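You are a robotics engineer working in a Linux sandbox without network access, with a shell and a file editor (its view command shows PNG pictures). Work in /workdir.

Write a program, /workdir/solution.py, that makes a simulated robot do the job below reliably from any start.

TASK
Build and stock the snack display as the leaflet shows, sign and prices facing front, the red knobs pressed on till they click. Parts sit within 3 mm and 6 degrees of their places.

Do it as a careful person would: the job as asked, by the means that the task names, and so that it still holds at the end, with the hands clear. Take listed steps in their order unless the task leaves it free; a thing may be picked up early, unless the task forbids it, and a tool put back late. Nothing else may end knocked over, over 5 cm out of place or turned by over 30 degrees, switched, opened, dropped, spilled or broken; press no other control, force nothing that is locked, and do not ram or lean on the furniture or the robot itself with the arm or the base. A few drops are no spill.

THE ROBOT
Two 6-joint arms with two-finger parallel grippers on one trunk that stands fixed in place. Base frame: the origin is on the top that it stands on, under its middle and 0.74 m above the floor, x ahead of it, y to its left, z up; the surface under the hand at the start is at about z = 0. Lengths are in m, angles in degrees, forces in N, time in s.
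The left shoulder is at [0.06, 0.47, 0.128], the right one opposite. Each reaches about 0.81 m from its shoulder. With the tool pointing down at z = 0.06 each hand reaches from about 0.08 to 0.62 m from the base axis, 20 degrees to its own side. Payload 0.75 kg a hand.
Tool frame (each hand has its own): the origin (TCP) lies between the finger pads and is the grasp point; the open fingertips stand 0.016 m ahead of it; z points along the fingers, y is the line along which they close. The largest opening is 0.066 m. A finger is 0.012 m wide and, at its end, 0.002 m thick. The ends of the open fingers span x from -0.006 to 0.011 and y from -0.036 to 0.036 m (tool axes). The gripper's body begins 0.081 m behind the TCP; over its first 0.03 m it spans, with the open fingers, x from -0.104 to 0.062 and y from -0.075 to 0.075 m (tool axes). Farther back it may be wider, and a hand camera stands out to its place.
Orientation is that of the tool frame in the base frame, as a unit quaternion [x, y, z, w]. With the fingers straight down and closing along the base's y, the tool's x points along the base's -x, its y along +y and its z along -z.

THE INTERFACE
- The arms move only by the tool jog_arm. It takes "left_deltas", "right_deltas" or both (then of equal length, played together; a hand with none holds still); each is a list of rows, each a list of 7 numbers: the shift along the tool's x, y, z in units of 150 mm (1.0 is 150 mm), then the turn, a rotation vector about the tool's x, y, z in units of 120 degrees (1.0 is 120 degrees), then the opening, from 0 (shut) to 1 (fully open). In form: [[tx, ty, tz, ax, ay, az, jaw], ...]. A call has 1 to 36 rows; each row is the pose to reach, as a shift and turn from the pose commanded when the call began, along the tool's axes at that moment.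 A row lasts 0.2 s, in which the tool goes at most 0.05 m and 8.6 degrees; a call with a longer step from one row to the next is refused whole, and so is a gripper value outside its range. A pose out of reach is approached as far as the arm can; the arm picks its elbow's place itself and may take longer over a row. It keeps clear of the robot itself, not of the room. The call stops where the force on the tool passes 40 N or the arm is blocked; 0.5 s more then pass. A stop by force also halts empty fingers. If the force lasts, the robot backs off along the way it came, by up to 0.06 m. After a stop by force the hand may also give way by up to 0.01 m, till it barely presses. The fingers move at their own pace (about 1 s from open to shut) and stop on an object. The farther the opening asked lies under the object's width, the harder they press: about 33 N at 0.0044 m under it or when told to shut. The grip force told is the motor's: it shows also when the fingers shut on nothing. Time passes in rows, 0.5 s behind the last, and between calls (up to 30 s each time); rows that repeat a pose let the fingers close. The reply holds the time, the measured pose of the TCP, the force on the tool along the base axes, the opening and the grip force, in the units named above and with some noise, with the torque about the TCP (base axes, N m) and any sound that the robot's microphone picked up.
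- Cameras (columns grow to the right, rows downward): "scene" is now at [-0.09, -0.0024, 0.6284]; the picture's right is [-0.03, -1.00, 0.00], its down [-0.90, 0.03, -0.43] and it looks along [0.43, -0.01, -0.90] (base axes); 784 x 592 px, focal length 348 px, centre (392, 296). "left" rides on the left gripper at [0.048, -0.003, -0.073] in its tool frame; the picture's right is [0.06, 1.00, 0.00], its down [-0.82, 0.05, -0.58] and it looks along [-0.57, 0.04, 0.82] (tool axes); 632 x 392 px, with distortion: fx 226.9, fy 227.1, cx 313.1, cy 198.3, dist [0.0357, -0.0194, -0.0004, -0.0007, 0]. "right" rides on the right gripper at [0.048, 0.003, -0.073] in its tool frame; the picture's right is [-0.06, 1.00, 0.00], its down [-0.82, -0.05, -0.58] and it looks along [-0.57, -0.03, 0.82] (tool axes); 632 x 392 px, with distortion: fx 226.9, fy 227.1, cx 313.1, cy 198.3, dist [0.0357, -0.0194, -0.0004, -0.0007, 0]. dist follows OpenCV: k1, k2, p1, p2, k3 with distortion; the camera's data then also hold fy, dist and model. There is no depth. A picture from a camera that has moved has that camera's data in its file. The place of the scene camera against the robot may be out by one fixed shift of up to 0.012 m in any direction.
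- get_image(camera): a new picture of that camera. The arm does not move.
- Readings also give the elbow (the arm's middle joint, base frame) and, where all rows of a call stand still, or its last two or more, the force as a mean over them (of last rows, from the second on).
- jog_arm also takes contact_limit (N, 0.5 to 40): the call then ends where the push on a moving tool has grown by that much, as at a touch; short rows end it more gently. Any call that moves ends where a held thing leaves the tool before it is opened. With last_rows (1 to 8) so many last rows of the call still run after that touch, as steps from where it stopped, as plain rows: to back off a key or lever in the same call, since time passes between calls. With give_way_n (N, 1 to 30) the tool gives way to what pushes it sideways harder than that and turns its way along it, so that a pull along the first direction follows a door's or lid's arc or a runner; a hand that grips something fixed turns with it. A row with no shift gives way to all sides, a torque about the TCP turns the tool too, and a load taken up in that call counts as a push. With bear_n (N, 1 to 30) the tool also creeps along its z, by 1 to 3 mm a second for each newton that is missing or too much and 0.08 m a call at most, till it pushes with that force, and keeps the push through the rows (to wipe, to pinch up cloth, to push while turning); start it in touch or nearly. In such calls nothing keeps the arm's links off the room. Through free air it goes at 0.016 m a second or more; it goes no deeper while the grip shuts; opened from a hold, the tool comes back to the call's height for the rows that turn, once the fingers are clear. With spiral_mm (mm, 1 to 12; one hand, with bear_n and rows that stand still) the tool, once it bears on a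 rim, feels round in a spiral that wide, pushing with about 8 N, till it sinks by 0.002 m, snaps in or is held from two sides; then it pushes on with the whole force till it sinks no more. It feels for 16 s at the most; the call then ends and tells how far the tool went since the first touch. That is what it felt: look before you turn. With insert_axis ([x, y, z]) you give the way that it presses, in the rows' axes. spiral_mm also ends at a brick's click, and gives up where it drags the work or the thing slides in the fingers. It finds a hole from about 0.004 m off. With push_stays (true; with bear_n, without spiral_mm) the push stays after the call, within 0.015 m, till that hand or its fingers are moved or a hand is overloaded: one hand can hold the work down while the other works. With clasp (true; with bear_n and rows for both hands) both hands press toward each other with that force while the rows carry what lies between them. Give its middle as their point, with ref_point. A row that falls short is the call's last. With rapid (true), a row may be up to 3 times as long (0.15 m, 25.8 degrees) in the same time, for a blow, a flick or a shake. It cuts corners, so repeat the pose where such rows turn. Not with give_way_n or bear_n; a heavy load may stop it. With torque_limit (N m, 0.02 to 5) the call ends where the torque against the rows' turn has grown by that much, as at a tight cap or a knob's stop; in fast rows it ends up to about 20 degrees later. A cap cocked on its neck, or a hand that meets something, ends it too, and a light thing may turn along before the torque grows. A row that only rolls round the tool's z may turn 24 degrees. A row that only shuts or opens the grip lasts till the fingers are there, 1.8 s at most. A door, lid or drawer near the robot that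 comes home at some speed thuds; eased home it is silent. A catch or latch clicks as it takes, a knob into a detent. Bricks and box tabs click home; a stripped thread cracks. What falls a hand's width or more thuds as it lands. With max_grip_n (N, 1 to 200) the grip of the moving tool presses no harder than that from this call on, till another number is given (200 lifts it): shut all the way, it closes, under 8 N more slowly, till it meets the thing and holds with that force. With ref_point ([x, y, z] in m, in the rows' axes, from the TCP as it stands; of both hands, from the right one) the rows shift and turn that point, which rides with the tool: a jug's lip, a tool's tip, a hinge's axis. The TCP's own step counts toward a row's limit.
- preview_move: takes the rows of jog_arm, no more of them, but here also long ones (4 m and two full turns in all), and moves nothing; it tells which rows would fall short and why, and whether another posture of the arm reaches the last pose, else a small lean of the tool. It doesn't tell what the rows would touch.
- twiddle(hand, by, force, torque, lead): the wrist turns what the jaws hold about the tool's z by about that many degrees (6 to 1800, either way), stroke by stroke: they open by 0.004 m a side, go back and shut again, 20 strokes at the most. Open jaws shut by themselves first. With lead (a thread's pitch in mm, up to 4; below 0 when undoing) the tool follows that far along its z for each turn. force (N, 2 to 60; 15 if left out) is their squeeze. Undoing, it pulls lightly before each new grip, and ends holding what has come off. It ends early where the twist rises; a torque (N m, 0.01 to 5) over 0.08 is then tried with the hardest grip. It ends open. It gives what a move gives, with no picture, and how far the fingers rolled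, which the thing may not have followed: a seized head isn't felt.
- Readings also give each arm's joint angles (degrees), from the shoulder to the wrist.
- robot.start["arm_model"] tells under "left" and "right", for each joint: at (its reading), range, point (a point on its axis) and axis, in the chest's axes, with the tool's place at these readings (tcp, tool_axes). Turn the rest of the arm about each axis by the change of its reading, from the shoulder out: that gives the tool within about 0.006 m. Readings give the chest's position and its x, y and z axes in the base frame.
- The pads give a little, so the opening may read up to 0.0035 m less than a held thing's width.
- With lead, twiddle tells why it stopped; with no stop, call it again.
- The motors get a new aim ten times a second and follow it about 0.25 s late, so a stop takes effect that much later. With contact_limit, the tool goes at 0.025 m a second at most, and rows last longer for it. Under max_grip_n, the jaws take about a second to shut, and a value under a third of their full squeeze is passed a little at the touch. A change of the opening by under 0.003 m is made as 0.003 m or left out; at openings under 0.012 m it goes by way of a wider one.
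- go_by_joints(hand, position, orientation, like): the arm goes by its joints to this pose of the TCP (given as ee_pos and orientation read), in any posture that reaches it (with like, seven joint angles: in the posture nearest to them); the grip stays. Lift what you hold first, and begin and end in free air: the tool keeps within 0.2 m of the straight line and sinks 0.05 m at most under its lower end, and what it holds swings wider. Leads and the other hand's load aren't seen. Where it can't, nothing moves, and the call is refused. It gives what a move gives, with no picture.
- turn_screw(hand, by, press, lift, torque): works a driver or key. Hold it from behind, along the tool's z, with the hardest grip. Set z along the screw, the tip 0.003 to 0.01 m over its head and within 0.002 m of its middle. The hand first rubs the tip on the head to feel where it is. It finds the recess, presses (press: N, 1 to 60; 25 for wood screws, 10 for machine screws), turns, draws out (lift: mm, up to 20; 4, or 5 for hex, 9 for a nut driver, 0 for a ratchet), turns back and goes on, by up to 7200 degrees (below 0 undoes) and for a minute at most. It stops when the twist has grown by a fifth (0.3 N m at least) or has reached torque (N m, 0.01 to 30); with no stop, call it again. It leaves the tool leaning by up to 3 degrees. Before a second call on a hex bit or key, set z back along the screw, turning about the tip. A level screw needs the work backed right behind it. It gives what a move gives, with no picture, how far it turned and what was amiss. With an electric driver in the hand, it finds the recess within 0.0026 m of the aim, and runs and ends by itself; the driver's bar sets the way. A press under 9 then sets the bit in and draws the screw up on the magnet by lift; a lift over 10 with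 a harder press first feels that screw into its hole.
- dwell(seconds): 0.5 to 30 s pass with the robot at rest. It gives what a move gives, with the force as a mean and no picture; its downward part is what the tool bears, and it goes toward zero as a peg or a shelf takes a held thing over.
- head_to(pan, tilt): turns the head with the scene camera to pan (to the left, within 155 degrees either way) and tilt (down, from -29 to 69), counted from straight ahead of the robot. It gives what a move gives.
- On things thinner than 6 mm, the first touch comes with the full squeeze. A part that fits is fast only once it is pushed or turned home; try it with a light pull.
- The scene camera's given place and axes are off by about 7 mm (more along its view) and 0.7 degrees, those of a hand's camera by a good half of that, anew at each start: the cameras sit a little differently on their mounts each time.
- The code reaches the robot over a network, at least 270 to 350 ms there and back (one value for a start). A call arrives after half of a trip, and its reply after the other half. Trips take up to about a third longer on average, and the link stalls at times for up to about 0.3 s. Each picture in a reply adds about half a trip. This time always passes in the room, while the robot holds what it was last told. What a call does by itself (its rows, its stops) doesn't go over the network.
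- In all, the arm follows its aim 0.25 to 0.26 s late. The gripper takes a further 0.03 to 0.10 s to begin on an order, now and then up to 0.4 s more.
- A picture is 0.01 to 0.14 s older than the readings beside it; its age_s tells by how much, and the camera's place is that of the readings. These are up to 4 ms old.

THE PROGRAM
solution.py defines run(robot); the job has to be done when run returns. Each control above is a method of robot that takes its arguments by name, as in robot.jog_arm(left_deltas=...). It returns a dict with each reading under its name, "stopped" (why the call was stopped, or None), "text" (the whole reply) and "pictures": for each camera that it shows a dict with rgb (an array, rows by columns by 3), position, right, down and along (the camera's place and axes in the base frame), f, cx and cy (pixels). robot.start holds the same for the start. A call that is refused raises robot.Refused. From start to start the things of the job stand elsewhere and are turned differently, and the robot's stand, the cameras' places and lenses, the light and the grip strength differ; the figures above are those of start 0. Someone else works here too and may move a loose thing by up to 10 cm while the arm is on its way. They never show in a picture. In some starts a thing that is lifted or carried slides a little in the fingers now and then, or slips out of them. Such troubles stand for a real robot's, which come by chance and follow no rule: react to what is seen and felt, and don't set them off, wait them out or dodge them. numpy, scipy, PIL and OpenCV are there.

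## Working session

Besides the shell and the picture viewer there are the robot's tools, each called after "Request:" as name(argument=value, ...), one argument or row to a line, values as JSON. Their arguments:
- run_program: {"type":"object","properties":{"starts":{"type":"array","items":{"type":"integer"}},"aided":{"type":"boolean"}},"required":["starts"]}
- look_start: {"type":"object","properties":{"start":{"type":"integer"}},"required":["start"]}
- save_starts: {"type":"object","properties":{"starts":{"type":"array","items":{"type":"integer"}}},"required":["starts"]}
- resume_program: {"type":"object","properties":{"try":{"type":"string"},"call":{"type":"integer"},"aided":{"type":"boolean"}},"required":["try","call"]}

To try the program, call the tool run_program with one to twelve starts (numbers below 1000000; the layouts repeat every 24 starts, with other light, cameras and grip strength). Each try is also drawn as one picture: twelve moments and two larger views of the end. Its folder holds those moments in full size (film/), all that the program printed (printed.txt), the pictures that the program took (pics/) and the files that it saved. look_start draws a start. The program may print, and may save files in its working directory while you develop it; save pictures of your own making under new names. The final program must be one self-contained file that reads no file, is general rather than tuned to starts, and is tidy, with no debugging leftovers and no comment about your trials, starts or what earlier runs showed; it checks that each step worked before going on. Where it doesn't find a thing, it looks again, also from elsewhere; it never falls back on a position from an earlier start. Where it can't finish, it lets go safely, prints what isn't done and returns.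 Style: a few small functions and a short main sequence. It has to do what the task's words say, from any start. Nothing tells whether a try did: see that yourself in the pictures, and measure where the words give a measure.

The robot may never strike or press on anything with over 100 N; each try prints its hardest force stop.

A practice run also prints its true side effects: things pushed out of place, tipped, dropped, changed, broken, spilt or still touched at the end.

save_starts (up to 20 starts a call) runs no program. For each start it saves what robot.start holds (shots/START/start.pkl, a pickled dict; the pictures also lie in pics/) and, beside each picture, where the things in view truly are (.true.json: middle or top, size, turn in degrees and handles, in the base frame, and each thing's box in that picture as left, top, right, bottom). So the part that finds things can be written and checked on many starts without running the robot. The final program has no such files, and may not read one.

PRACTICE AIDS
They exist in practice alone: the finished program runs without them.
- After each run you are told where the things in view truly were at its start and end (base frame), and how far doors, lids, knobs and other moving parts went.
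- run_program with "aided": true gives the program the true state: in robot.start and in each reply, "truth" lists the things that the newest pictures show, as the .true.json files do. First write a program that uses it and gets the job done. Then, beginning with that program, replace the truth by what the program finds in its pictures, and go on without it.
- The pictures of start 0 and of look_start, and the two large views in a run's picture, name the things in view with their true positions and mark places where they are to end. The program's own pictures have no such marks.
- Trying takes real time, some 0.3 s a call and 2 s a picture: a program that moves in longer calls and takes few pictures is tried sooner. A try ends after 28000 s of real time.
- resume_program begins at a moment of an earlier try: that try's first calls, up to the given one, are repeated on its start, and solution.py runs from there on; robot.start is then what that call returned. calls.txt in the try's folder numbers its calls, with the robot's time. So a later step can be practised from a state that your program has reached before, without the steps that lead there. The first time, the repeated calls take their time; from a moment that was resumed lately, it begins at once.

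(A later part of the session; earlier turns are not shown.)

Request:
run_program(
  starts=[0,1,2,3,4,5,6,7,8,9,10,11],
)

```text
start 0: the program crashed; ended at 3 s after 1 calls; force stops 0; side effects: none; picture: runs/010_start0/film.png
truly, at the start (base frame, m): display plinth middle [0.348, -0.066, 0.018], turned -87.0 degrees; riser middle [0.176, 0.012, 0.027], turned -144.0 degrees; bag shelf middle [0.004, 0.265, 0.012], turned 115.0 degrees; pink mini bag middle [0.245, -0.288, 0.04], turned 56.0 degrees; green mini bag middle [0.335, -0.423, 0.04], turned -132.0 degrees; blue mini bag middle [0.097, -0.302, 0.04], turned 164.0 degrees; sign mast middle [0.423, -0.231, 0.104], turned -82.0 degrees; riser middle [0.082, -0.051, 0.027], turned 103.0 degrees; bag shelf middle [0.311, 0.36, 0.012], turned -77.0 degrees; pink mini bag middle [0.415, -0.43, 0.04], turned -34.0 degrees; green mini bag middle [0.154, -0.201, 0.04], turned 37.0 degrees; blue mini bag middle [0.259, -0.453, 0.04], turned 123.0 degrees; sign mast middle [0.425, -0.349, 0.104], turned -67.0 degrees; header sign middle [0.5, 0.264, 0.028], turned 81.0 degrees; pink price tag middle [0.382, -0.518, 0.016], turned 153.0 degrees; green price tag middle [0.266, -0.365, 0.016], turned 44.0 degrees
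truly, at the end (base frame, m): display plinth middle [0.348, -0.066, 0.018], turned -87.0 degrees; riser middle [0.176, 0.012, 0.027], turned -144.0 degrees; bag shelf middle [0.004, 0.265, 0.012], turned 115.0 degrees; pink mini bag middle [0.245, -0.288, 0.04], turned 56.0 degrees; green mini bag middle [0.335, -0.423, 0.04], turned -132.0 degrees; blue mini bag middle [0.097, -0.302, 0.04], turned 164.0 degrees; sign mast middle [0.423, -0.231, 0.104], turned -82.0 degrees; riser middle [0.082, -0.051, 0.027], turned 103.0 degrees; bag shelf middle [0.311, 0.36, 0.012], turned -77.0 degrees; pink mini bag middle [0.415, -0.43, 0.04], turned -34.0 degrees; green mini bag middle [0.154, -0.201, 0.04], turned 37.0 degrees; blue mini bag middle [0.259, -0.453, 0.04], turned 123.0 degrees; sign mast middle [0.425, -0.349, 0.104], turned -67.0 degrees; header sign middle [0.5, 0.264, 0.028], turned 81.0 degrees; pink price tag middle [0.382, -0.518, 0.016], turned 153.0 degrees; green price tag middle [0.266, -0.365, 0.016], turned 44.0 degrees
/workdir/runs/010_start0 True 2
Traceback (most recent call last):
  File "solution.py", line 1159, in run
    a.must_follow([q]); a.park(0.22)
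                        ~~~~~~^^^^^^
  File "solution.py", line 1134, in park
    self.travel(q, floor)
    ~~~~~~~~~~~^^^^^^^^^^
  File "solution.py", line 1128, in travel
    route = Route(self.world, self.side, self.world.widths[self.side], self.load, floor)
  File "solution.py", line 995, in __init__
    self.side, self.width, self.floor, self.room = side, width, floor, Room.of(world, [load])
                                                                       ~~~~~~~^^^^^^^^^^^^^^^
  File "solution.py", line 888, in of
    return cls(placed + [leaflet_block(world)] * bool(world.leaflet_foot))
                         ~~~~~~~~~~~~~^^^^^^^
  File "solution.py", line 764, in leaflet_block
    left, right = on_table(*world.leaflet_foot)
                  ~~~~~~~~^^^^^^^^^^^^^^^^^^^^^
TypeError: <run_path>.on_table() argument after * must be an iterable, not NoneType

start 1: the program crashed; ended at 3 s after 1 calls; force stops 0; side effects: none; picture: runs/010_start1/film.png
truly, at the start (base frame, m): display plinth middle [0.39, 0.008, 0.018], turned -89.0 degrees; riser middle [0.173, 0.304, 0.027], turned -127.0 degrees; bag shelf middle [0.368, 0.336, 0.012], turned 93.0 degrees; pink mini bag middle [0.358, -0.31, 0.04], turned -100.0 degrees; green mini bag middle [0.225, -0.48, 0.04], turned -107.0 degrees; blue mini bag middle [0.215, 0.075, 0.04], turned -166.0 degrees; sign mast middle [0.391, -0.165, 0.104], turned -89.0 degrees; riser middle [0.072, 0.113, 0.027], turned -174.0 degrees; bag shelf middle [0.58, 0.22, 0.012], turned -105.0 degrees; pink mini bag middle [0.464, -0.288, 0.04], turned 16.0 degrees; green mini bag middle [0.064, -0.282, 0.04], turned 15.0 degrees; blue mini bag middle [0.185, -0.272, 0.04], turned 166.0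 degrees; sign mast middle [0.44, -0.2, 0.104], turned -78.0 degrees; header sign middle [0.467, 0.365, 0.028], turned 103.0 degrees; pink price tag middle [0.368, -0.242, 0.016], turned 48.0 degrees; green price tag middle [0.321, -0.178, 0.016], turned -166.0 degrees
truly, at the end (base frame, m): display plinth middle [0.39, 0.008, 0.018], turned -89.0 degrees; riser middle [0.173, 0.304, 0.027], turned -127.0 degrees; bag shelf middle [0.368, 0.336, 0.012], turned 93.0 degrees; pink mini bag middle [0.358, -0.31, 0.04], turned -100.0 degrees; green mini bag middle [0.225, -0.48, 0.04], turned -107.0 degrees; blue mini bag middle [0.215, 0.075, 0.04], turned -166.0 degrees; sign mast middle [0.391, -0.165, 0.104], turned -89.0 degrees; riser middle [0.072, 0.113, 0.027], turned -174.0 degrees; bag shelf middle [0.58, 0.22, 0.012], turned -105.0 degrees; pink mini bag middle [0.464, -0.288, 0.04], turned 16.0 degrees; green mini bag middle [0.064, -0.282, 0.04], turned 15.0 degrees; blue mini bag middle [0.185, -0.272, 0.04], turned 166.0 degrees; sign mast middle [0.44, -0.2, 0.104], turned -78.0 degrees; header sign middle [0.467, 0.365, 0.028], turned 103.0 degrees; pink price tag middle [0.368, -0.242, 0.016], turned 48.0 degrees; green price tag middle [0.321, -0.178, 0.016], turned -166.0 degrees
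/workdir/runs/010_start1 True 2
Traceback (most recent call last):
  File "solution.py", line 1159, in run
    a.must_follow([q]); a.park(0.22)
                        ~~~~~~^^^^^^
  File "solution.py", line 1134, in park
    self.travel(q, floor)
    ~~~~~~~~~~~^^^^^^^^^^
  File "solution.py", line 1128, in travel
    route = Route(self.world, self.side, self.world.widths[self.side], self.load, floor)
  File "solution.py", line 995, in __init__
    self.side, self.width, self.floor, self.room = side, width, floor, Room.of(world, [load])
                                                                       ~~~~~~~^^^^^^^^^^^^^^^
  File "solution.py", line 888, in of
    return cls(placed + [leaflet_block(world)] * bool(world.leaflet_foot))
                         ~~~~~~~~~~~~~^^^^^^^
  File "solution.py", line 764, in leaflet_block
    left, right = on_table(*world.leaflet_foot)
                  ~~~~~~~~^^^^^^^^^^^^^^^^^^^^^
TypeError: <run_path>.on_table() argument after * must be an iterable, not NoneType

start 2: the program crashed; ended at 2 s after 1 calls; force stops 0; side effects: none; picture: runs/010_start2/film.png
truly, at the start (base frame, m): display plinth middle [0.269, -0.06, 0.018], turned -4.0 degrees; riser middle [0.243, 0.206, 0.027], turned -19.0 degrees; bag shelf middle [0.322, 0.232, 0.012], turned -90.0 degrees; pink mini bag middle [0.501, -0.072, 0.04], turned -100.0 degrees; green mini bag middle [0.336, -0.376, 0.04], turned 175.0 degrees; blue mini bag middle [0.528, 0.019, 0.04], turned -53.0 degrees; sign mast middle [0.443, -0.209, 0.104], turned -111.0 degrees; riser middle [0.389, 0.097, 0.027], turned 178.0 degrees; bag shelf middle [0.404, 0.259, 0.012], turned -91.0 degrees; pink mini bag middle [0.136, -0.246, 0.04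], turned 104.0 degrees; green mini bag middle [0.472, -0.438, 0.04], turned -145.0 degrees; blue mini bag middle [0.212, -0.494, 0.04], turned 85.0 degrees; sign mast middle [0.484, -0.281, 0.104], turned -79.0 degrees; header sign middle [0.526, 0.34, 0.028], turned 48.0 degrees; pink price tag middle [0.362, -0.234, 0.016], turned 151.0 degrees; green price tag middle [0.436, -0.259, 0.016], turned -77.0 degrees
truly, at the end (base frame, m): display plinth middle [0.269, -0.06, 0.018], turned -4.0 degrees; riser middle [0.243, 0.206, 0.027], turned -19.0 degrees; bag shelf middle [0.322, 0.232, 0.012], turned -90.0 degrees; pink mini bag middle [0.501, -0.072, 0.04], turned -100.0 degrees; green mini bag middle [0.336, -0.376, 0.04], turned 175.0 degrees; blue mini bag middle [0.528, 0.019, 0.04], turned -53.0 degrees; sign mast middle [0.443, -0.209, 0.104], turned -111.0 degrees; riser middle [0.389, 0.097, 0.027], turned 178.0 degrees; bag shelf middle [0.404, 0.259, 0.012], turned -91.0 degrees; pink mini bag middle [0.136, -0.246, 0.04], turned 104.0 degrees; green mini bag middle [0.472, -0.438, 0.04], turned -145.0 degrees; blue mini bag middle [0.212, -0.494, 0.04], turned 85.0 degrees; sign mast middle [0.484, -0.281, 0.104], turned -79.0 degrees; header sign middle [0.526, 0.34, 0.028], turned 48.0 degrees; pink price tag middle [0.362, -0.234, 0.016], turned 151.0 degrees; green price tag middle [0.436, -0.259, 0.016], turned -77.0 degrees
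/workdir/runs/010_start2 True 2
Traceback (most recent call last):
  File "solution.py", line 1159, in run
    a.must_follow([q]); a.park(0.22)
                        ~~~~~~^^^^^^
  File "solution.py", line 1134, in park
    self.travel(q, floor)
    ~~~~~~~~~~~^^^^^^^^^^
  File "solution.py", line 1128, in travel
    route = Route(self.world, self.side, self.world.widths[self.side], self.load, floor)
  File "solution.py", line 995, in __init__
    self.side, self.width, self.floor, self.room = side, width, floor, Room.of(world, [load])
                                                                       ~~~~~~~^^^^^^^^^^^^^^^
  File "solution.py", line 888, in of
    return cls(placed + [leaflet_block(world)] * bool(world.leaflet_foot))
                         ~~~~~~~~~~~~~^^^^^^^
  File "solution.py", line 764, in leaflet_block
    left, right = on_table(*world.leaflet_foot)
                  ~~~~~~~~^^^^^^^^^^^^^^^^^^^^^
TypeError: <run_path>.on_table() argument after * must be an iterable, not NoneType

start 3: the program crashed; ended at 3 s after 1 calls; force stops 0; side effects: none; picture: runs/010_start3/film.png
truly, at the start (base frame, m): display plinth middle [0.387, 0.062, 0.018], turned -100.0 degrees; riser middle [0.201, 0.075, 0.027], turned 141.0 degrees; bag shelf middle [0.326, 0.359, 0.012], turned -92.0 degrees; pink mini bag middle [0.178, -0.201, 0.04], turned -143.0 degrees; green mini bag middle [0.215, -0.321, 0.04], turned 75.0 degrees; blue mini bag middle [0.262, -0.417, 0.04], turned 99.0 degrees; sign mast middle [0.491, -0.168, 0.104], turned -61.0 degrees; riser middle [0.474, 0.253, 0.027], turned -90.0 degrees; bag shelf middle [0.394, 0.373, 0.012], turned -92.0 degrees; pink mini bag middle [0.475, -0.264, 0.04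], turned -94.0 degrees; green mini bag middle [0.385, -0.144, 0.04], turned -143.0 degrees; blue mini bag middle [0.31, -0.272, 0.04], turned 43.0 degrees; sign mast middle [0.413, -0.202, 0.104], turned -59.0 degrees; header sign middle [0.588, 0.368, 0.028], turned -45.0 degrees; pink price tag middle [0.195, -0.13, 0.016], turned 55.0 degrees; green price tag middle [0.345, -0.355, 0.016], turned -44.0 degrees
truly, at the end (base frame, m): display plinth middle [0.387, 0.062, 0.018], turned -100.0 degrees; riser middle [0.201, 0.075, 0.027], turned 141.0 degrees; bag shelf middle [0.326, 0.359, 0.012], turned -92.0 degrees; pink mini bag middle [0.178, -0.201, 0.04], turned -143.0 degrees; green mini bag middle [0.215, -0.321, 0.04], turned 75.0 degrees; blue mini bag middle [0.262, -0.417, 0.04], turned 99.0 degrees; sign mast middle [0.491, -0.168, 0.104], turned -61.0 degrees; riser middle [0.474, 0.253, 0.027], turned -90.0 degrees; bag shelf middle [0.394, 0.373, 0.012], turned -92.0 degrees; pink mini bag middle [0.475, -0.264, 0.04], turned -94.0 degrees; green mini bag middle [0.385, -0.144, 0.04], turned -143.0 degrees; blue mini bag middle [0.31, -0.272, 0.04], turned 43.0 degrees; sign mast middle [0.413, -0.202, 0.104], turned -59.0 degrees; header sign middle [0.588, 0.368, 0.028], turned -45.0 degrees; pink price tag middle [0.195, -0.13, 0.016], turned 55.0 degrees; green price tag middle [0.345, -0.355, 0.016], turned -44.0 degrees
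/workdir/runs/010_start3 True 2
Traceback (most recent call last):
  File "solution.py", line 1159, in run
    a.must_follow([q]); a.park(0.22)
                        ~~~~~~^^^^^^
  File "solution.py", line 1134, in park
    self.travel(q, floor)
    ~~~~~~~~~~~^^^^^^^^^^
  File "solution.py", line 1128, in travel
    route = Route(self.world, self.side, self.world.widths[self.side], self.load, floor)
  File "solution.py", line 995, in __init__
    self.side, self.width, self.floor, self.room = side, width, floor, Room.of(world, [load])
                                                                       ~~~~~~~^^^^^^^^^^^^^^^
  File "solution.py", line 888, in of
    return cls(placed + [leaflet_block(world)] * bool(world.leaflet_foot))
                         ~~~~~~~~~~~~~^^^^^^^
  File "solution.py", line 764, in leaflet_block
    left, right = on_table(*world.leaflet_foot)
                  ~~~~~~~~^^^^^^^^^^^^^^^^^^^^^
TypeError: <run_path>.on_table() argument after * must be an iterable, not NoneType

start 4: the program crashed; ended at 3 s after 1 calls; force stops 0; side effects: none; picture: runs/010_start4/film.png
truly, at the start (base frame, m): display plinth middle [0.321, 0.014, 0.018], turned 91.0 degrees; riser middle [-0.014, 0.2, 0.027], turned 104.0 degrees; bag shelf middle [0.29, 0.289, 0.012], turned -89.0 degrees; pink mini bag middle [0.024, -0.287, 0.04], turned 159.0 degrees; green mini bag middle [0.175, -0.244, 0.04], turned 162.0 degrees; blue mini bag middle [0.245, -0.466, 0.04], turned 89.0 degrees; sign mast middle [0.382, -0.239, 0.104], turned -115.0 degrees; riser middle [0.138, 0.047, 0.027], turned 63.0 degrees; bag shelf middle [0.385, 0.334, 0.012], turned 98.0 degrees; pink mini bag middle [0.268, -0.303, 0.04], turned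 162.0 degrees; green mini bag middle [0.378, -0.319, 0.04], turned 178.0 degrees; blue mini bag middle [0.158, -0.081, 0.04], turned 103.0 degrees; sign mast middle [0.327, -0.221, 0.104], turned -105.0 degrees; header sign middle [0.546, 0.22, 0.028], turned 97.0 degrees; pink price tag middle [0.095, -0.232, 0.016], turned -7.0 degrees; green price tag middle [0.09, -0.021, 0.016], turned 113.0 degrees
truly, at the end (base frame, m): display plinth middle [0.321, 0.014, 0.018], turned 91.0 degrees; riser middle [-0.014, 0.2, 0.027], turned 104.0 degrees; bag shelf middle [0.29, 0.289, 0.012], turned -89.0 degrees; pink mini bag middle [0.024, -0.287, 0.04], turned 159.0 degrees; green mini bag middle [0.175, -0.244, 0.04], turned 162.0 degrees; blue mini bag middle [0.245, -0.466, 0.04], turned 89.0 degrees; sign mast middle [0.382, -0.239, 0.104], turned -115.0 degrees; riser middle [0.138, 0.047, 0.027], turned 63.0 degrees; bag shelf middle [0.385, 0.334, 0.012], turned 98.0 degrees; pink mini bag middle [0.268, -0.303, 0.04], turned 162.0 degrees; green mini bag middle [0.378, -0.319, 0.04], turned 178.0 degrees; blue mini bag middle [0.158, -0.081, 0.04], turned 103.0 degrees; sign mast middle [0.327, -0.221, 0.104], turned -105.0 degrees; header sign middle [0.546, 0.22, 0.028], turned 97.0 degrees; pink price tag middle [0.095, -0.232, 0.016], turned -7.0 degrees; green price tag middle [0.09, -0.021, 0.016], turned 113.0 degrees
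/workdir/runs/010_start4 True 2
Traceback (most recent call last):
  File "solution.py", line 1159, in run
    a.must_follow([q]); a.park(0.22)
                        ~~~~~~^^^^^^
  File "solution.py", line 1134, in park
    self.travel(q, floor)
    ~~~~~~~~~~~^^^^^^^^^^
  File "solution.py", line 1128, in travel
    route = Route(self.world, self.side, self.world.widths[self.side], self.load, floor)
  File "solution.py", line 995, in __init__
    self.side, self.width, self.floor, self.room = side, width, floor, Room.of(world, [load])
                                                                       ~~~~~~~^^^^^^^^^^^^^^^
  File "solution.py", line 888, in of
    return cls(placed + [leaflet_block(world)] * bool(world.leaflet_foot))
                         ~~~~~~~~~~~~~^^^^^^^
  File "solution.py", line 764, in leaflet_block
    left, right = on_table(*world.leaflet_foot)
                  ~~~~~~~~^^^^^^^^^^^^^^^^^^^^^
TypeError: <run_path>.on_table() argument after * must be an iterable, not NoneType

start 5: the program crashed; ended at 2 s after 1 calls; force stops 0; side effects: none; picture: runs/010_start5/film.png
truly, at the start (base frame, m): display plinth middle [0.277, 0.057, 0.018], turned -80.0 degrees; riser middle [0.081, 0.29, 0.027], turned 139.0 degrees; bag shelf middle [0.227, 0.367, 0.012], turned -91.0 degrees; pink mini bag middle [0.345, -0.39, 0.04], turned -135.0 degrees; green mini bag middle [0.23, -0.303, 0.04], turned 80.0 degrees; blue mini bag middle [0.374, -0.278, 0.04], turned 176.0 degrees; sign mast middle [0.308, -0.127, 0.104], turned -108.0 degrees; riser middle [0.029, 0.115, 0.027], turned 176.0 degrees; bag shelf middle [0.326, 0.402, 0.012], turned -88.0 degrees; pink mini bag middle [0.135, -0.177, 0.04],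 turned -105.0 degrees; green mini bag middle [0.023, -0.25, 0.04], turned -93.0 degrees; blue mini bag middle [0.272, -0.403, 0.04], turned 55.0 degrees; sign mast middle [0.318, -0.177, 0.104], turned -111.0 degrees; header sign middle [0.477, 0.261, 0.028], turned -113.0 degrees; pink price tag middle [0.094, 0.037, 0.016], turned -33.0 degrees; green price tag middle [0.193, -0.184, 0.016], turned -84.0 degrees
truly, at the end (base frame, m): display plinth middle [0.277, 0.057, 0.018], turned -80.0 degrees; riser middle [0.081, 0.29, 0.027], turned 139.0 degrees; bag shelf middle [0.227, 0.367, 0.012], turned -91.0 degrees; pink mini bag middle [0.345, -0.39, 0.04], turned -135.0 degrees; green mini bag middle [0.23, -0.303, 0.04], turned 80.0 degrees; blue mini bag middle [0.374, -0.278, 0.04], turned 176.0 degrees; sign mast middle [0.308, -0.127, 0.104], turned -108.0 degrees; riser middle [0.029, 0.115, 0.027], turned 176.0 degrees; bag shelf middle [0.326, 0.402, 0.012], turned -88.0 degrees; pink mini bag middle [0.135, -0.177, 0.04], turned -105.0 degrees; green mini bag middle [0.023, -0.25, 0.04], turned -93.0 degrees; blue mini bag middle [0.272, -0.403, 0.04], turned 55.0 degrees; sign mast middle [0.318, -0.177, 0.104], turned -111.0 degrees; header sign middle [0.477, 0.261, 0.028], turned -113.0 degrees; pink price tag middle [0.094, 0.037, 0.016], turned -33.0 degrees; green price tag middle [0.193, -0.184, 0.016], turned -84.0 degrees
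/workdir/runs/010_start5 True 2
Traceback (most recent call last):
  File "solution.py", line 1159, in run
    a.must_follow([q]); a.park(0.22)
                        ~~~~~~^^^^^^
  File "solution.py", line 1134, in park
    self.travel(q, floor)
    ~~~~~~~~~~~^^^^^^^^^^
  File "solution.py", line 1128, in travel
    route = Route(self.world, self.side, self.world.widths[self.side], self.load, floor)
  File "solution.py", line 995, in __init__
    self.side, self.width, self.floor, self.room = side, width, floor, Room.of(world, [load])
                                                                       ~~~~~~~^^^^^^^^^^^^^^^
  File "solution.py", line 888, in of
    return cls(placed + [leaflet_block(world)] * bool(world.leaflet_foot))
                         ~~~~~~~~~~~~~^^^^^^^
  File "solution.py", line 764, in leaflet_block
    left, right = on_table(*world.leaflet_foot)
                  ~~~~~~~~^^^^^^^^^^^^^^^^^^^^^
TypeError: <run_path>.on_table() argument after * must be an iterable, not NoneType

start 6: the program crashed; ended at 2 s after 1 calls; force stops 0; side effects: none; picture: runs/010_start6/film.png
truly, at the start (base frame, m): display plinth middle [0.335, 0.017, 0.018], turned -88.0 degrees; riser middle [0.035, 0.114, 0.027], turned -40.0 degrees; bag shelf middle [0.27, 0.323, 0.012], turned -88.0 degrees; pink mini bag middle [0.336, -0.269, 0.04], turned -123.0 degrees; green mini bag middle [0.03, -0.266, 0.04], turned 89.0 degrees; blue mini bag middle [0.246, -0.194, 0.04], turned 143.0 degrees; sign mast middle [0.336, -0.153, 0.104], turned -89.0 degrees; riser middle [0.151, -0.061, 0.027], turned 129.0 degrees; bag shelf middle [0.367, 0.309, 0.012], turned -87.0 degrees; pink mini bag middle [0.095, -0.318, 0.04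], turned -94.0 degrees; green mini bag middle [0.183, -0.351, 0.04], turned 48.0 degrees; blue mini bag middle [0.094, -0.176, 0.04], turned 32.0 degrees; sign mast middle [0.417, -0.19, 0.104], turned -96.0 degrees; header sign middle [0.524, 0.257, 0.028], turned 34.0 degrees; pink price tag middle [0.284, -0.438, 0.016], turned 39.0 degrees; green price tag middle [0.175, 0.111, 0.016], turned 92.0 degrees
truly, at the end (base frame, m): display plinth middle [0.335, 0.017, 0.018], turned -88.0 degrees; riser middle [0.035, 0.114, 0.027], turned -40.0 degrees; bag shelf middle [0.27, 0.323, 0.012], turned -88.0 degrees; pink mini bag middle [0.336, -0.269, 0.04], turned -123.0 degrees; green mini bag middle [0.03, -0.266, 0.04], turned 89.0 degrees; blue mini bag middle [0.246, -0.194, 0.04], turned 143.0 degrees; sign mast middle [0.336, -0.153, 0.104], turned -89.0 degrees; riser middle [0.151, -0.061, 0.027], turned 129.0 degrees; bag shelf middle [0.367, 0.309, 0.012], turned -87.0 degrees; pink mini bag middle [0.095, -0.318, 0.04], turned -94.0 degrees; green mini bag middle [0.183, -0.351, 0.04], turned 48.0 degrees; blue mini bag middle [0.094, -0.176, 0.04], turned 32.0 degrees; sign mast middle [0.417, -0.19, 0.104], turned -96.0 degrees; header sign middle [0.524, 0.257, 0.028], turned 34.0 degrees; pink price tag middle [0.284, -0.438, 0.016], turned 39.0 degrees; green price tag middle [0.175, 0.111, 0.016], turned 92.0 degrees
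/workdir/runs/010_start6 True 2
Traceback (most recent call last):
  File "solution.py", line 1159, in run
    a.must_follow([q]); a.park(0.22)
                        ~~~~~~^^^^^^
  File "solution.py", line 1134, in park
    self.travel(q, floor)
    ~~~~~~~~~~~^^^^^^^^^^
  File "solution.py", line 1128, in travel
    route = Route(self.world, self.side, self.world.widths[self.side], self.load, floor)
  File "solution.py", line 995, in __init__
    self.side, self.width, self.floor, self.room = side, width, floor, Room.of(world, [load])
                                                                       ~~~~~~~^^^^^^^^^^^^^^^
  File "solution.py", line 888, in of
    return cls(placed + [leaflet_block(world)] * bool(world.leaflet_foot))
                         ~~~~~~~~~~~~~^^^^^^^
  File "solution.py", line 764, in leaflet_block
    left, right = on_table(*world.leaflet_foot)
                  ~~~~~~~~^^^^^^^^^^^^^^^^^^^^^
TypeError: <run_path>.on_table() argument after * must be an iterable, not NoneType

start 7: the program crashed; ended at 2 s after 1 calls; force stops 0; side effects: none; picture: runs/010_start7/film.png
truly, at the start (base frame, m): display plinth middle [0.415, 0.09, 0.018], turned -178.0 degrees; riser middle [0.187, 0.16, 0.027], turned 61.0 degrees; bag shelf middle [0.332, 0.361, 0.012], turned -92.0 degrees; pink mini bag middle [0.175, 0.03, 0.04], turned -152.0 degrees; green mini bag middle [0.301, -0.384, 0.04], turned 116.0 degrees; blue mini bag middle [0.338, -0.092, 0.04], turned 71.0 degrees; sign mast middle [0.417, -0.096, 0.104], turned -83.0 degrees; riser middle [0.224, 0.227, 0.027], turned 175.0 degrees; bag shelf middle [0.424, 0.353, 0.012], turned -91.0 degrees; pink mini bag middle [0.447, -0.4, 0.04], turned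 -67.0 degrees; green mini bag middle [0.479, -0.271, 0.04], turned -68.0 degrees; blue mini bag middle [0.245, -0.03, 0.04], turned -77.0 degrees; sign mast middle [0.361, -0.181, 0.104], turned -112.0 degrees; header sign middle [0.543, 0.357, 0.028], turned 90.0 degrees; pink price tag middle [0.074, -0.109, 0.016], turned -33.0 degrees; green price tag middle [0.107, 0.034, 0.016], turned -161.0 degrees
truly, at the end (base frame, m): display plinth middle [0.415, 0.09, 0.018], turned -178.0 degrees; riser middle [0.187, 0.16, 0.027], turned 61.0 degrees; bag shelf middle [0.332, 0.361, 0.012], turned -92.0 degrees; pink mini bag middle [0.175, 0.03, 0.04], turned -152.0 degrees; green mini bag middle [0.301, -0.384, 0.04], turned 116.0 degrees; blue mini bag middle [0.338, -0.092, 0.04], turned 71.0 degrees; sign mast middle [0.417, -0.096, 0.104], turned -83.0 degrees; riser middle [0.224, 0.227, 0.027], turned 175.0 degrees; bag shelf middle [0.424, 0.353, 0.012], turned -91.0 degrees; pink mini bag middle [0.447, -0.4, 0.04], turned -67.0 degrees; green mini bag middle [0.479, -0.271, 0.04], turned -68.0 degrees; blue mini bag middle [0.245, -0.03, 0.04], turned -77.0 degrees; sign mast middle [0.361, -0.181, 0.104], turned -112.0 degrees; header sign middle [0.543, 0.357, 0.028], turned 90.0 degrees; pink price tag middle [0.074, -0.109, 0.016], turned -33.0 degrees; green price tag middle [0.107, 0.034, 0.016], turned -161.0 degrees
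/workdir/runs/010_start7 True 2
Traceback (most recent call last):
  File "solution.py", line 1159, in run
    a.must_follow([q]); a.park(0.22)
                        ~~~~~~^^^^^^
  File "solution.py", line 1134, in park
    self.travel(q, floor)
    ~~~~~~~~~~~^^^^^^^^^^
  File "solution.py", line 1128, in travel
    route = Route(self.world, self.side, self.world.widths[self.side], self.load, floor)
  File "solution.py", line 995, in __init__
    self.side, self.width, self.floor, self.room = side, width, floor, Room.of(world, [load])
                                                                       ~~~~~~~^^^^^^^^^^^^^^^
  File "solution.py", line 888, in of
    return cls(placed + [leaflet_block(world)] * bool(world.leaflet_foot))
                         ~~~~~~~~~~~~~^^^^^^^
  File "solution.py", line 764, in leaflet_block
    left, right = on_table(*world.leaflet_foot)
                  ~~~~~~~~^^^^^^^^^^^^^^^^^^^^^
TypeError: <run_path>.on_table() argument after * must be an iterable, not NoneType

start 8: the program crashed; ended at 2 s after 1 calls; force stops 0; side effects: none; picture: runs/010_start8/film.png
truly, at the start (base frame, m): display plinth middle [0.292, 0.036, 0.018], turned 13.0 degrees; riser middle [0.157, 0.23, 0.027], turned -1.0 degrees; bag shelf middle [0.265, 0.308, 0.012], turned -91.0 degrees; pink mini bag middle [0.346, -0.332, 0.04], turned -15.0 degrees; green mini bag middle [0.341, -0.458, 0.04], turned -42.0 degrees; blue mini bag middle [0.51, 0.0, 0.04], turned -60.0 degrees; sign mast middle [0.373, -0.136, 0.104], turned -106.0 degrees; riser middle [0.514, 0.294, 0.027], turned 172.0 degrees; bag shelf middle [0.342, 0.308, 0.012], turned -90.0 degrees; pink mini bag middle [0.241, -0.352, 0.04], turned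 -68.0 degrees; green mini bag middle [0.2, -0.211, 0.04], turned 52.0 degrees; blue mini bag middle [0.042, -0.203, 0.04], turned 180.0 degrees; sign mast middle [0.35, -0.276, 0.104], turned -71.0 degrees; header sign middle [0.48, 0.387, 0.028], turned -20.0 degrees; pink price tag middle [0.418, -0.308, 0.016], turned -58.0 degrees; green price tag middle [0.14, -0.162, 0.016], turned -135.0 degrees
truly, at the end (base frame, m): display plinth middle [0.292, 0.036, 0.018], turned 13.0 degrees; riser middle [0.157, 0.23, 0.027], turned -1.0 degrees; bag shelf middle [0.265, 0.308, 0.012], turned -91.0 degrees; pink mini bag middle [0.346, -0.332, 0.04], turned -15.0 degrees; green mini bag middle [0.341, -0.458, 0.04], turned -42.0 degrees; blue mini bag middle [0.51, 0.0, 0.04], turned -60.0 degrees; sign mast middle [0.373, -0.136, 0.104], turned -106.0 degrees; riser middle [0.514, 0.294, 0.027], turned 172.0 degrees; bag shelf middle [0.342, 0.308, 0.012], turned -90.0 degrees; pink mini bag middle [0.241, -0.352, 0.04], turned -68.0 degrees; green mini bag middle [0.2, -0.211, 0.04], turned 52.0 degrees; blue mini bag middle [0.042, -0.203, 0.04], turned 180.0 degrees; sign mast middle [0.35, -0.276, 0.104], turned -71.0 degrees; header sign middle [0.48, 0.387, 0.028], turned -20.0 degrees; pink price tag middle [0.418, -0.308, 0.016], turned -58.0 degrees; green price tag middle [0.14, -0.162, 0.016], turned -135.0 degrees
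/workdir/runs/010_start8 True 2
Traceback (most recent call last):
  File "solution.py", line 1159, in run
    a.must_follow([q]); a.park(0.22)
                        ~~~~~~^^^^^^
  File "solution.py", line 1134, in park
    self.travel(q, floor)
    ~~~~~~~~~~~^^^^^^^^^^
  File "solution.py", line 1128, in travel
    route = Route(self.world, self.side, self.world.widths[self.side], self.load, floor)
  File "solution.py", line 995, in __init__
    self.side, self.width, self.floor, self.room = side, width, floor, Room.of(world, [load])
                                                                       ~~~~~~~^^^^^^^^^^^^^^^
  File "solution.py", line 888, in of
    return cls(placed + [leaflet_block(world)] * bool(world.leaflet_foot))
                         ~~~~~~~~~~~~~^^^^^^^
  File "solution.py", line 764, in leaflet_block
    left, right = on_table(*world.leaflet_foot)
                  ~~~~~~~~^^^^^^^^^^^^^^^^^^^^^
TypeError: <run_path>.on_table() argument after * must be an iterable, not NoneType

start 9: the program crashed; ended at 2 s after 1 calls; force stops 0; side effects: none; picture: runs/010_start9/film.png
truly, at the start (base frame, m): display plinth middle [0.359, 0.072, 0.018], turned -91.0 degrees; riser middle [0.164, 0.288, 0.027], turned -64.0 degrees; bag shelf middle [0.318, 0.401, 0.012], turned -86.0 degrees; pink mini bag middle [0.322, -0.352, 0.04], turned -80.0 degrees; green mini bag middle [0.096, 0.022, 0.04], turned -82.0 degrees; blue mini bag middle [0.238, -0.257, 0.04], turned -76.0 degrees; sign mast middle [0.43, -0.103, 0.104], turned -95.0 degrees; riser middle [0.464, 0.318, 0.027], turned 145.0 degrees; bag shelf middle [0.402, 0.378, 0.012], turned -90.0 degrees; pink mini bag middle [0.355, -0.442, 0.04],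 turned -10.0 degrees; green mini bag middle [0.126, -0.105, 0.04], turned -55.0 degrees; blue mini bag middle [0.44, -0.394, 0.04], turned 117.0 degrees; sign mast middle [0.415, -0.216, 0.104], turned -66.0 degrees; header sign middle [0.612, 0.399, 0.028], turned 91.0 degrees; pink price tag middle [0.269, -0.115, 0.016], turned -48.0 degrees; green price tag middle [0.169, 0.224, 0.016], turned 73.0 degrees
truly, at the end (base frame, m): display plinth middle [0.359, 0.072, 0.018], turned -91.0 degrees; riser middle [0.164, 0.288, 0.027], turned -64.0 degrees; bag shelf middle [0.318, 0.401, 0.012], turned -86.0 degrees; pink mini bag middle [0.322, -0.352, 0.04], turned -80.0 degrees; green mini bag middle [0.096, 0.022, 0.04], turned -82.0 degrees; blue mini bag middle [0.238, -0.257, 0.04], turned -76.0 degrees; sign mast middle [0.43, -0.103, 0.104], turned -95.0 degrees; riser middle [0.464, 0.318, 0.027], turned 145.0 degrees; bag shelf middle [0.402, 0.378, 0.012], turned -90.0 degrees; pink mini bag middle [0.355, -0.442, 0.04], turned -10.0 degrees; green mini bag middle [0.126, -0.105, 0.04], turned -55.0 degrees; blue mini bag middle [0.44, -0.394, 0.04], turned 117.0 degrees; sign mast middle [0.415, -0.216, 0.104], turned -66.0 degrees; header sign middle [0.612, 0.399, 0.028], turned 91.0 degrees; pink price tag middle [0.269, -0.115, 0.016], turned -48.0 degrees; green price tag middle [0.169, 0.224, 0.016], turned 73.0 degrees
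/workdir/runs/010_start9 True 2
Traceback (most recent call last):
  File "solution.py", line 1159, in run
    a.must_follow([q]); a.park(0.22)
                        ~~~~~~^^^^^^
  File "solution.py", line 1134, in park
    self.travel(q, floor)
    ~~~~~~~~~~~^^^^^^^^^^
  File "solution.py", line 1128, in travel
    route = Route(self.world, self.side, self.world.widths[self.side], self.load, floor)
  File "solution.py", line 995, in __init__
    self.side, self.width, self.floor, self.room = side, width, floor, Room.of(world, [load])
                                                                       ~~~~~~~^^^^^^^^^^^^^^^
  File "solution.py", line 888, in of
    return cls(placed + [leaflet_block(world)] * bool(world.leaflet_foot))
                         ~~~~~~~~~~~~~^^^^^^^
  File "solution.py", line 764, in leaflet_block
    left, right = on_table(*world.leaflet_foot)
                  ~~~~~~~~^^^^^^^^^^^^^^^^^^^^^
TypeError: <run_path>.on_table() argument after * must be an iterable, not NoneType

start 10: the program crashed; ended at 3 s after 1 calls; force stops 0; side effects: none; picture: runs/010_start10/film.png
truly, at the start (base frame, m): display plinth middle [0.362, -0.012, 0.018], turned -93.0 degrees; riser middle [0.189, 0.213, 0.027], turned -75.0 degrees; bag shelf middle [0.312, 0.319, 0.012], turned 88.0 degrees; pink mini bag middle [0.241, -0.446, 0.04], turned -59.0 degrees; green mini bag middle [0.437, -0.34, 0.04], turned -69.0 degrees; blue mini bag middle [0.07, -0.19, 0.04], turned 119.0 degrees; sign mast middle [0.426, -0.219, 0.104], turned -122.0 degrees; riser middle [0.217, 0.068, 0.027], turned -122.0 degrees; bag shelf middle [0.414, 0.355, 0.012], turned -90.0 degrees; pink mini bag middle [0.268, -0.269, 0.04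], turned -107.0 degrees; green mini bag middle [0.512, 0.14, 0.04], turned 53.0 degrees; blue mini bag middle [0.358, -0.258, 0.04], turned 13.0 degrees; sign mast middle [0.456, -0.273, 0.104], turned -74.0 degrees; header sign middle [0.555, 0.352, 0.028], turned 148.0 degrees; pink price tag middle [0.405, -0.465, 0.016], turned -168.0 degrees; green price tag middle [0.371, -0.311, 0.016], turned 131.0 degrees
truly, at the end (base frame, m): display plinth middle [0.362, -0.012, 0.018], turned -93.0 degrees; riser middle [0.189, 0.213, 0.027], turned -75.0 degrees; bag shelf middle [0.312, 0.319, 0.012], turned 88.0 degrees; pink mini bag middle [0.241, -0.446, 0.04], turned -59.0 degrees; green mini bag middle [0.437, -0.34, 0.04], turned -69.0 degrees; blue mini bag middle [0.07, -0.19, 0.04], turned 119.0 degrees; sign mast middle [0.426, -0.219, 0.104], turned -122.0 degrees; riser middle [0.217, 0.068, 0.027], turned -122.0 degrees; bag shelf middle [0.414, 0.355, 0.012], turned -90.0 degrees; pink mini bag middle [0.268, -0.269, 0.04], turned -107.0 degrees; green mini bag middle [0.512, 0.14, 0.04], turned 53.0 degrees; blue mini bag middle [0.358, -0.258, 0.04], turned 13.0 degrees; sign mast middle [0.456, -0.273, 0.104], turned -74.0 degrees; header sign middle [0.555, 0.352, 0.028], turned 148.0 degrees; pink price tag middle [0.405, -0.465, 0.016], turned -168.0 degrees; green price tag middle [0.371, -0.311, 0.016], turned 131.0 degrees
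/workdir/runs/010_start10 True 2
Traceback (most recent call last):
  File "solution.py", line 1159, in run
    a.must_follow([q]); a.park(0.22)
                        ~~~~~~^^^^^^
  File "solution.py", line 1134, in park
    self.travel(q, floor)
    ~~~~~~~~~~~^^^^^^^^^^
  File "solution.py", line 1128, in travel
    route = Route(self.world, self.side, self.world.widths[self.side], self.load, floor)
  File "solution.py", line 995, in __init__
    self.side, self.width, self.floor, self.room = side, width, floor, Room.of(world, [load])
                                                                       ~~~~~~~^^^^^^^^^^^^^^^
  File "solution.py", line 888, in of
    return cls(placed + [leaflet_block(world)] * bool(world.leaflet_foot))
                         ~~~~~~~~~~~~~^^^^^^^
  File "solution.py", line 764, in leaflet_block
    left, right = on_table(*world.leaflet_foot)
                  ~~~~~~~~^^^^^^^^^^^^^^^^^^^^^
TypeError: <run_path>.on_table() argument after * must be an iterable, not NoneType

start 11: the program crashed; ended at 3 s after 1 calls; force stops 0; side effects: none; picture: runs/010_start11/film.png
truly, at the start (base frame, m): display plinth middle [0.426, 0.1, 0.018], turned -179.0 degrees; riser middle [0.232, 0.276, 0.027], turned -33.0 degrees; bag shelf middle [0.328, 0.511, 0.012], turned -88.0 degrees; pink mini bag middle [0.296, -0.121, 0.04], turned 55.0 degrees; green mini bag middle [0.439, -0.417, 0.04], turned 34.0 degrees; blue mini bag middle [0.249, 0.007, 0.04], turned 114.0 degrees; sign mast middle [0.4, -0.185, 0.104], turned -72.0 degrees; riser middle [0.498, 0.271, 0.027], turned 56.0 degrees; bag shelf middle [0.414, 0.342, 0.012], turned -92.0 degrees; pink mini bag middle [0.141, -0.336, 0.04], turned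 9.0 degrees; green mini bag middle [0.187, -0.192, 0.04], turned 74.0 degrees; blue mini bag middle [0.315, -0.045, 0.04], turned -160.0 degrees; sign mast middle [0.4, -0.081, 0.104], turned -110.0 degrees; header sign middle [0.607, 0.327, 0.028], turned -93.0 degrees; pink price tag middle [0.321, -0.201, 0.016], turned -117.0 degrees; green price tag middle [0.463, -0.079, 0.016], turned -137.0 degrees
truly, at the end (base frame, m): display plinth middle [0.426, 0.1, 0.018], turned -179.0 degrees; riser middle [0.232, 0.276, 0.027], turned -33.0 degrees; bag shelf middle [0.328, 0.511, 0.012], turned -88.0 degrees; pink mini bag middle [0.296, -0.121, 0.04], turned 55.0 degrees; green mini bag middle [0.439, -0.417, 0.04], turned 34.0 degrees; blue mini bag middle [0.249, 0.007, 0.04], turned 114.0 degrees; sign mast middle [0.4, -0.185, 0.104], turned -72.0 degrees; riser middle [0.498, 0.271, 0.027], turned 56.0 degrees; bag shelf middle [0.414, 0.342, 0.012], turned -92.0 degrees; pink mini bag middle [0.141, -0.336, 0.04], turned 9.0 degrees; green mini bag middle [0.187, -0.192, 0.04], turned 74.0 degrees; blue mini bag middle [0.315, -0.045, 0.04], turned -160.0 degrees; sign mast middle [0.4, -0.081, 0.104], turned -110.0 degrees; header sign middle [0.607, 0.327, 0.028], turned -93.0 degrees; pink price tag middle [0.321, -0.201, 0.016], turned -117.0 degrees; green price tag middle [0.463, -0.079, 0.016], turned -137.0 degrees
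/workdir/runs/010_start11 True 2
Traceback (most recent call last):
  File "solution.py", line 1159, in run
    a.must_follow([q]); a.park(0.22)
                        ~~~~~~^^^^^^
  File "solution.py", line 1134, in park
    self.travel(q, floor)
    ~~~~~~~~~~~^^^^^^^^^^
  File "solution.py", line 1128, in travel
    route = Route(self.world, self.side, self.world.widths[self.side], self.load, floor)
  File "solution.py", line 995, in __init__
    self.side, self.width, self.floor, self.room = side, width, floor, Room.of(world, [load])
                                                                       ~~~~~~~^^^^^^^^^^^^^^^
  File "solution.py", line 888, in of
    return cls(placed + [leaflet_block(world)] * bool(world.leaflet_foot))
                         ~~~~~~~~~~~~~^^^^^^^
  File "solution.py", line 764, in leaflet_block
    left, right = on_table(*world.leaflet_foot)
                  ~~~~~~~~^^^^^^^^^^^^^^^^^^^^^
TypeError: <run_path>.on_table() argument after * must be an iterable, not NoneType
```

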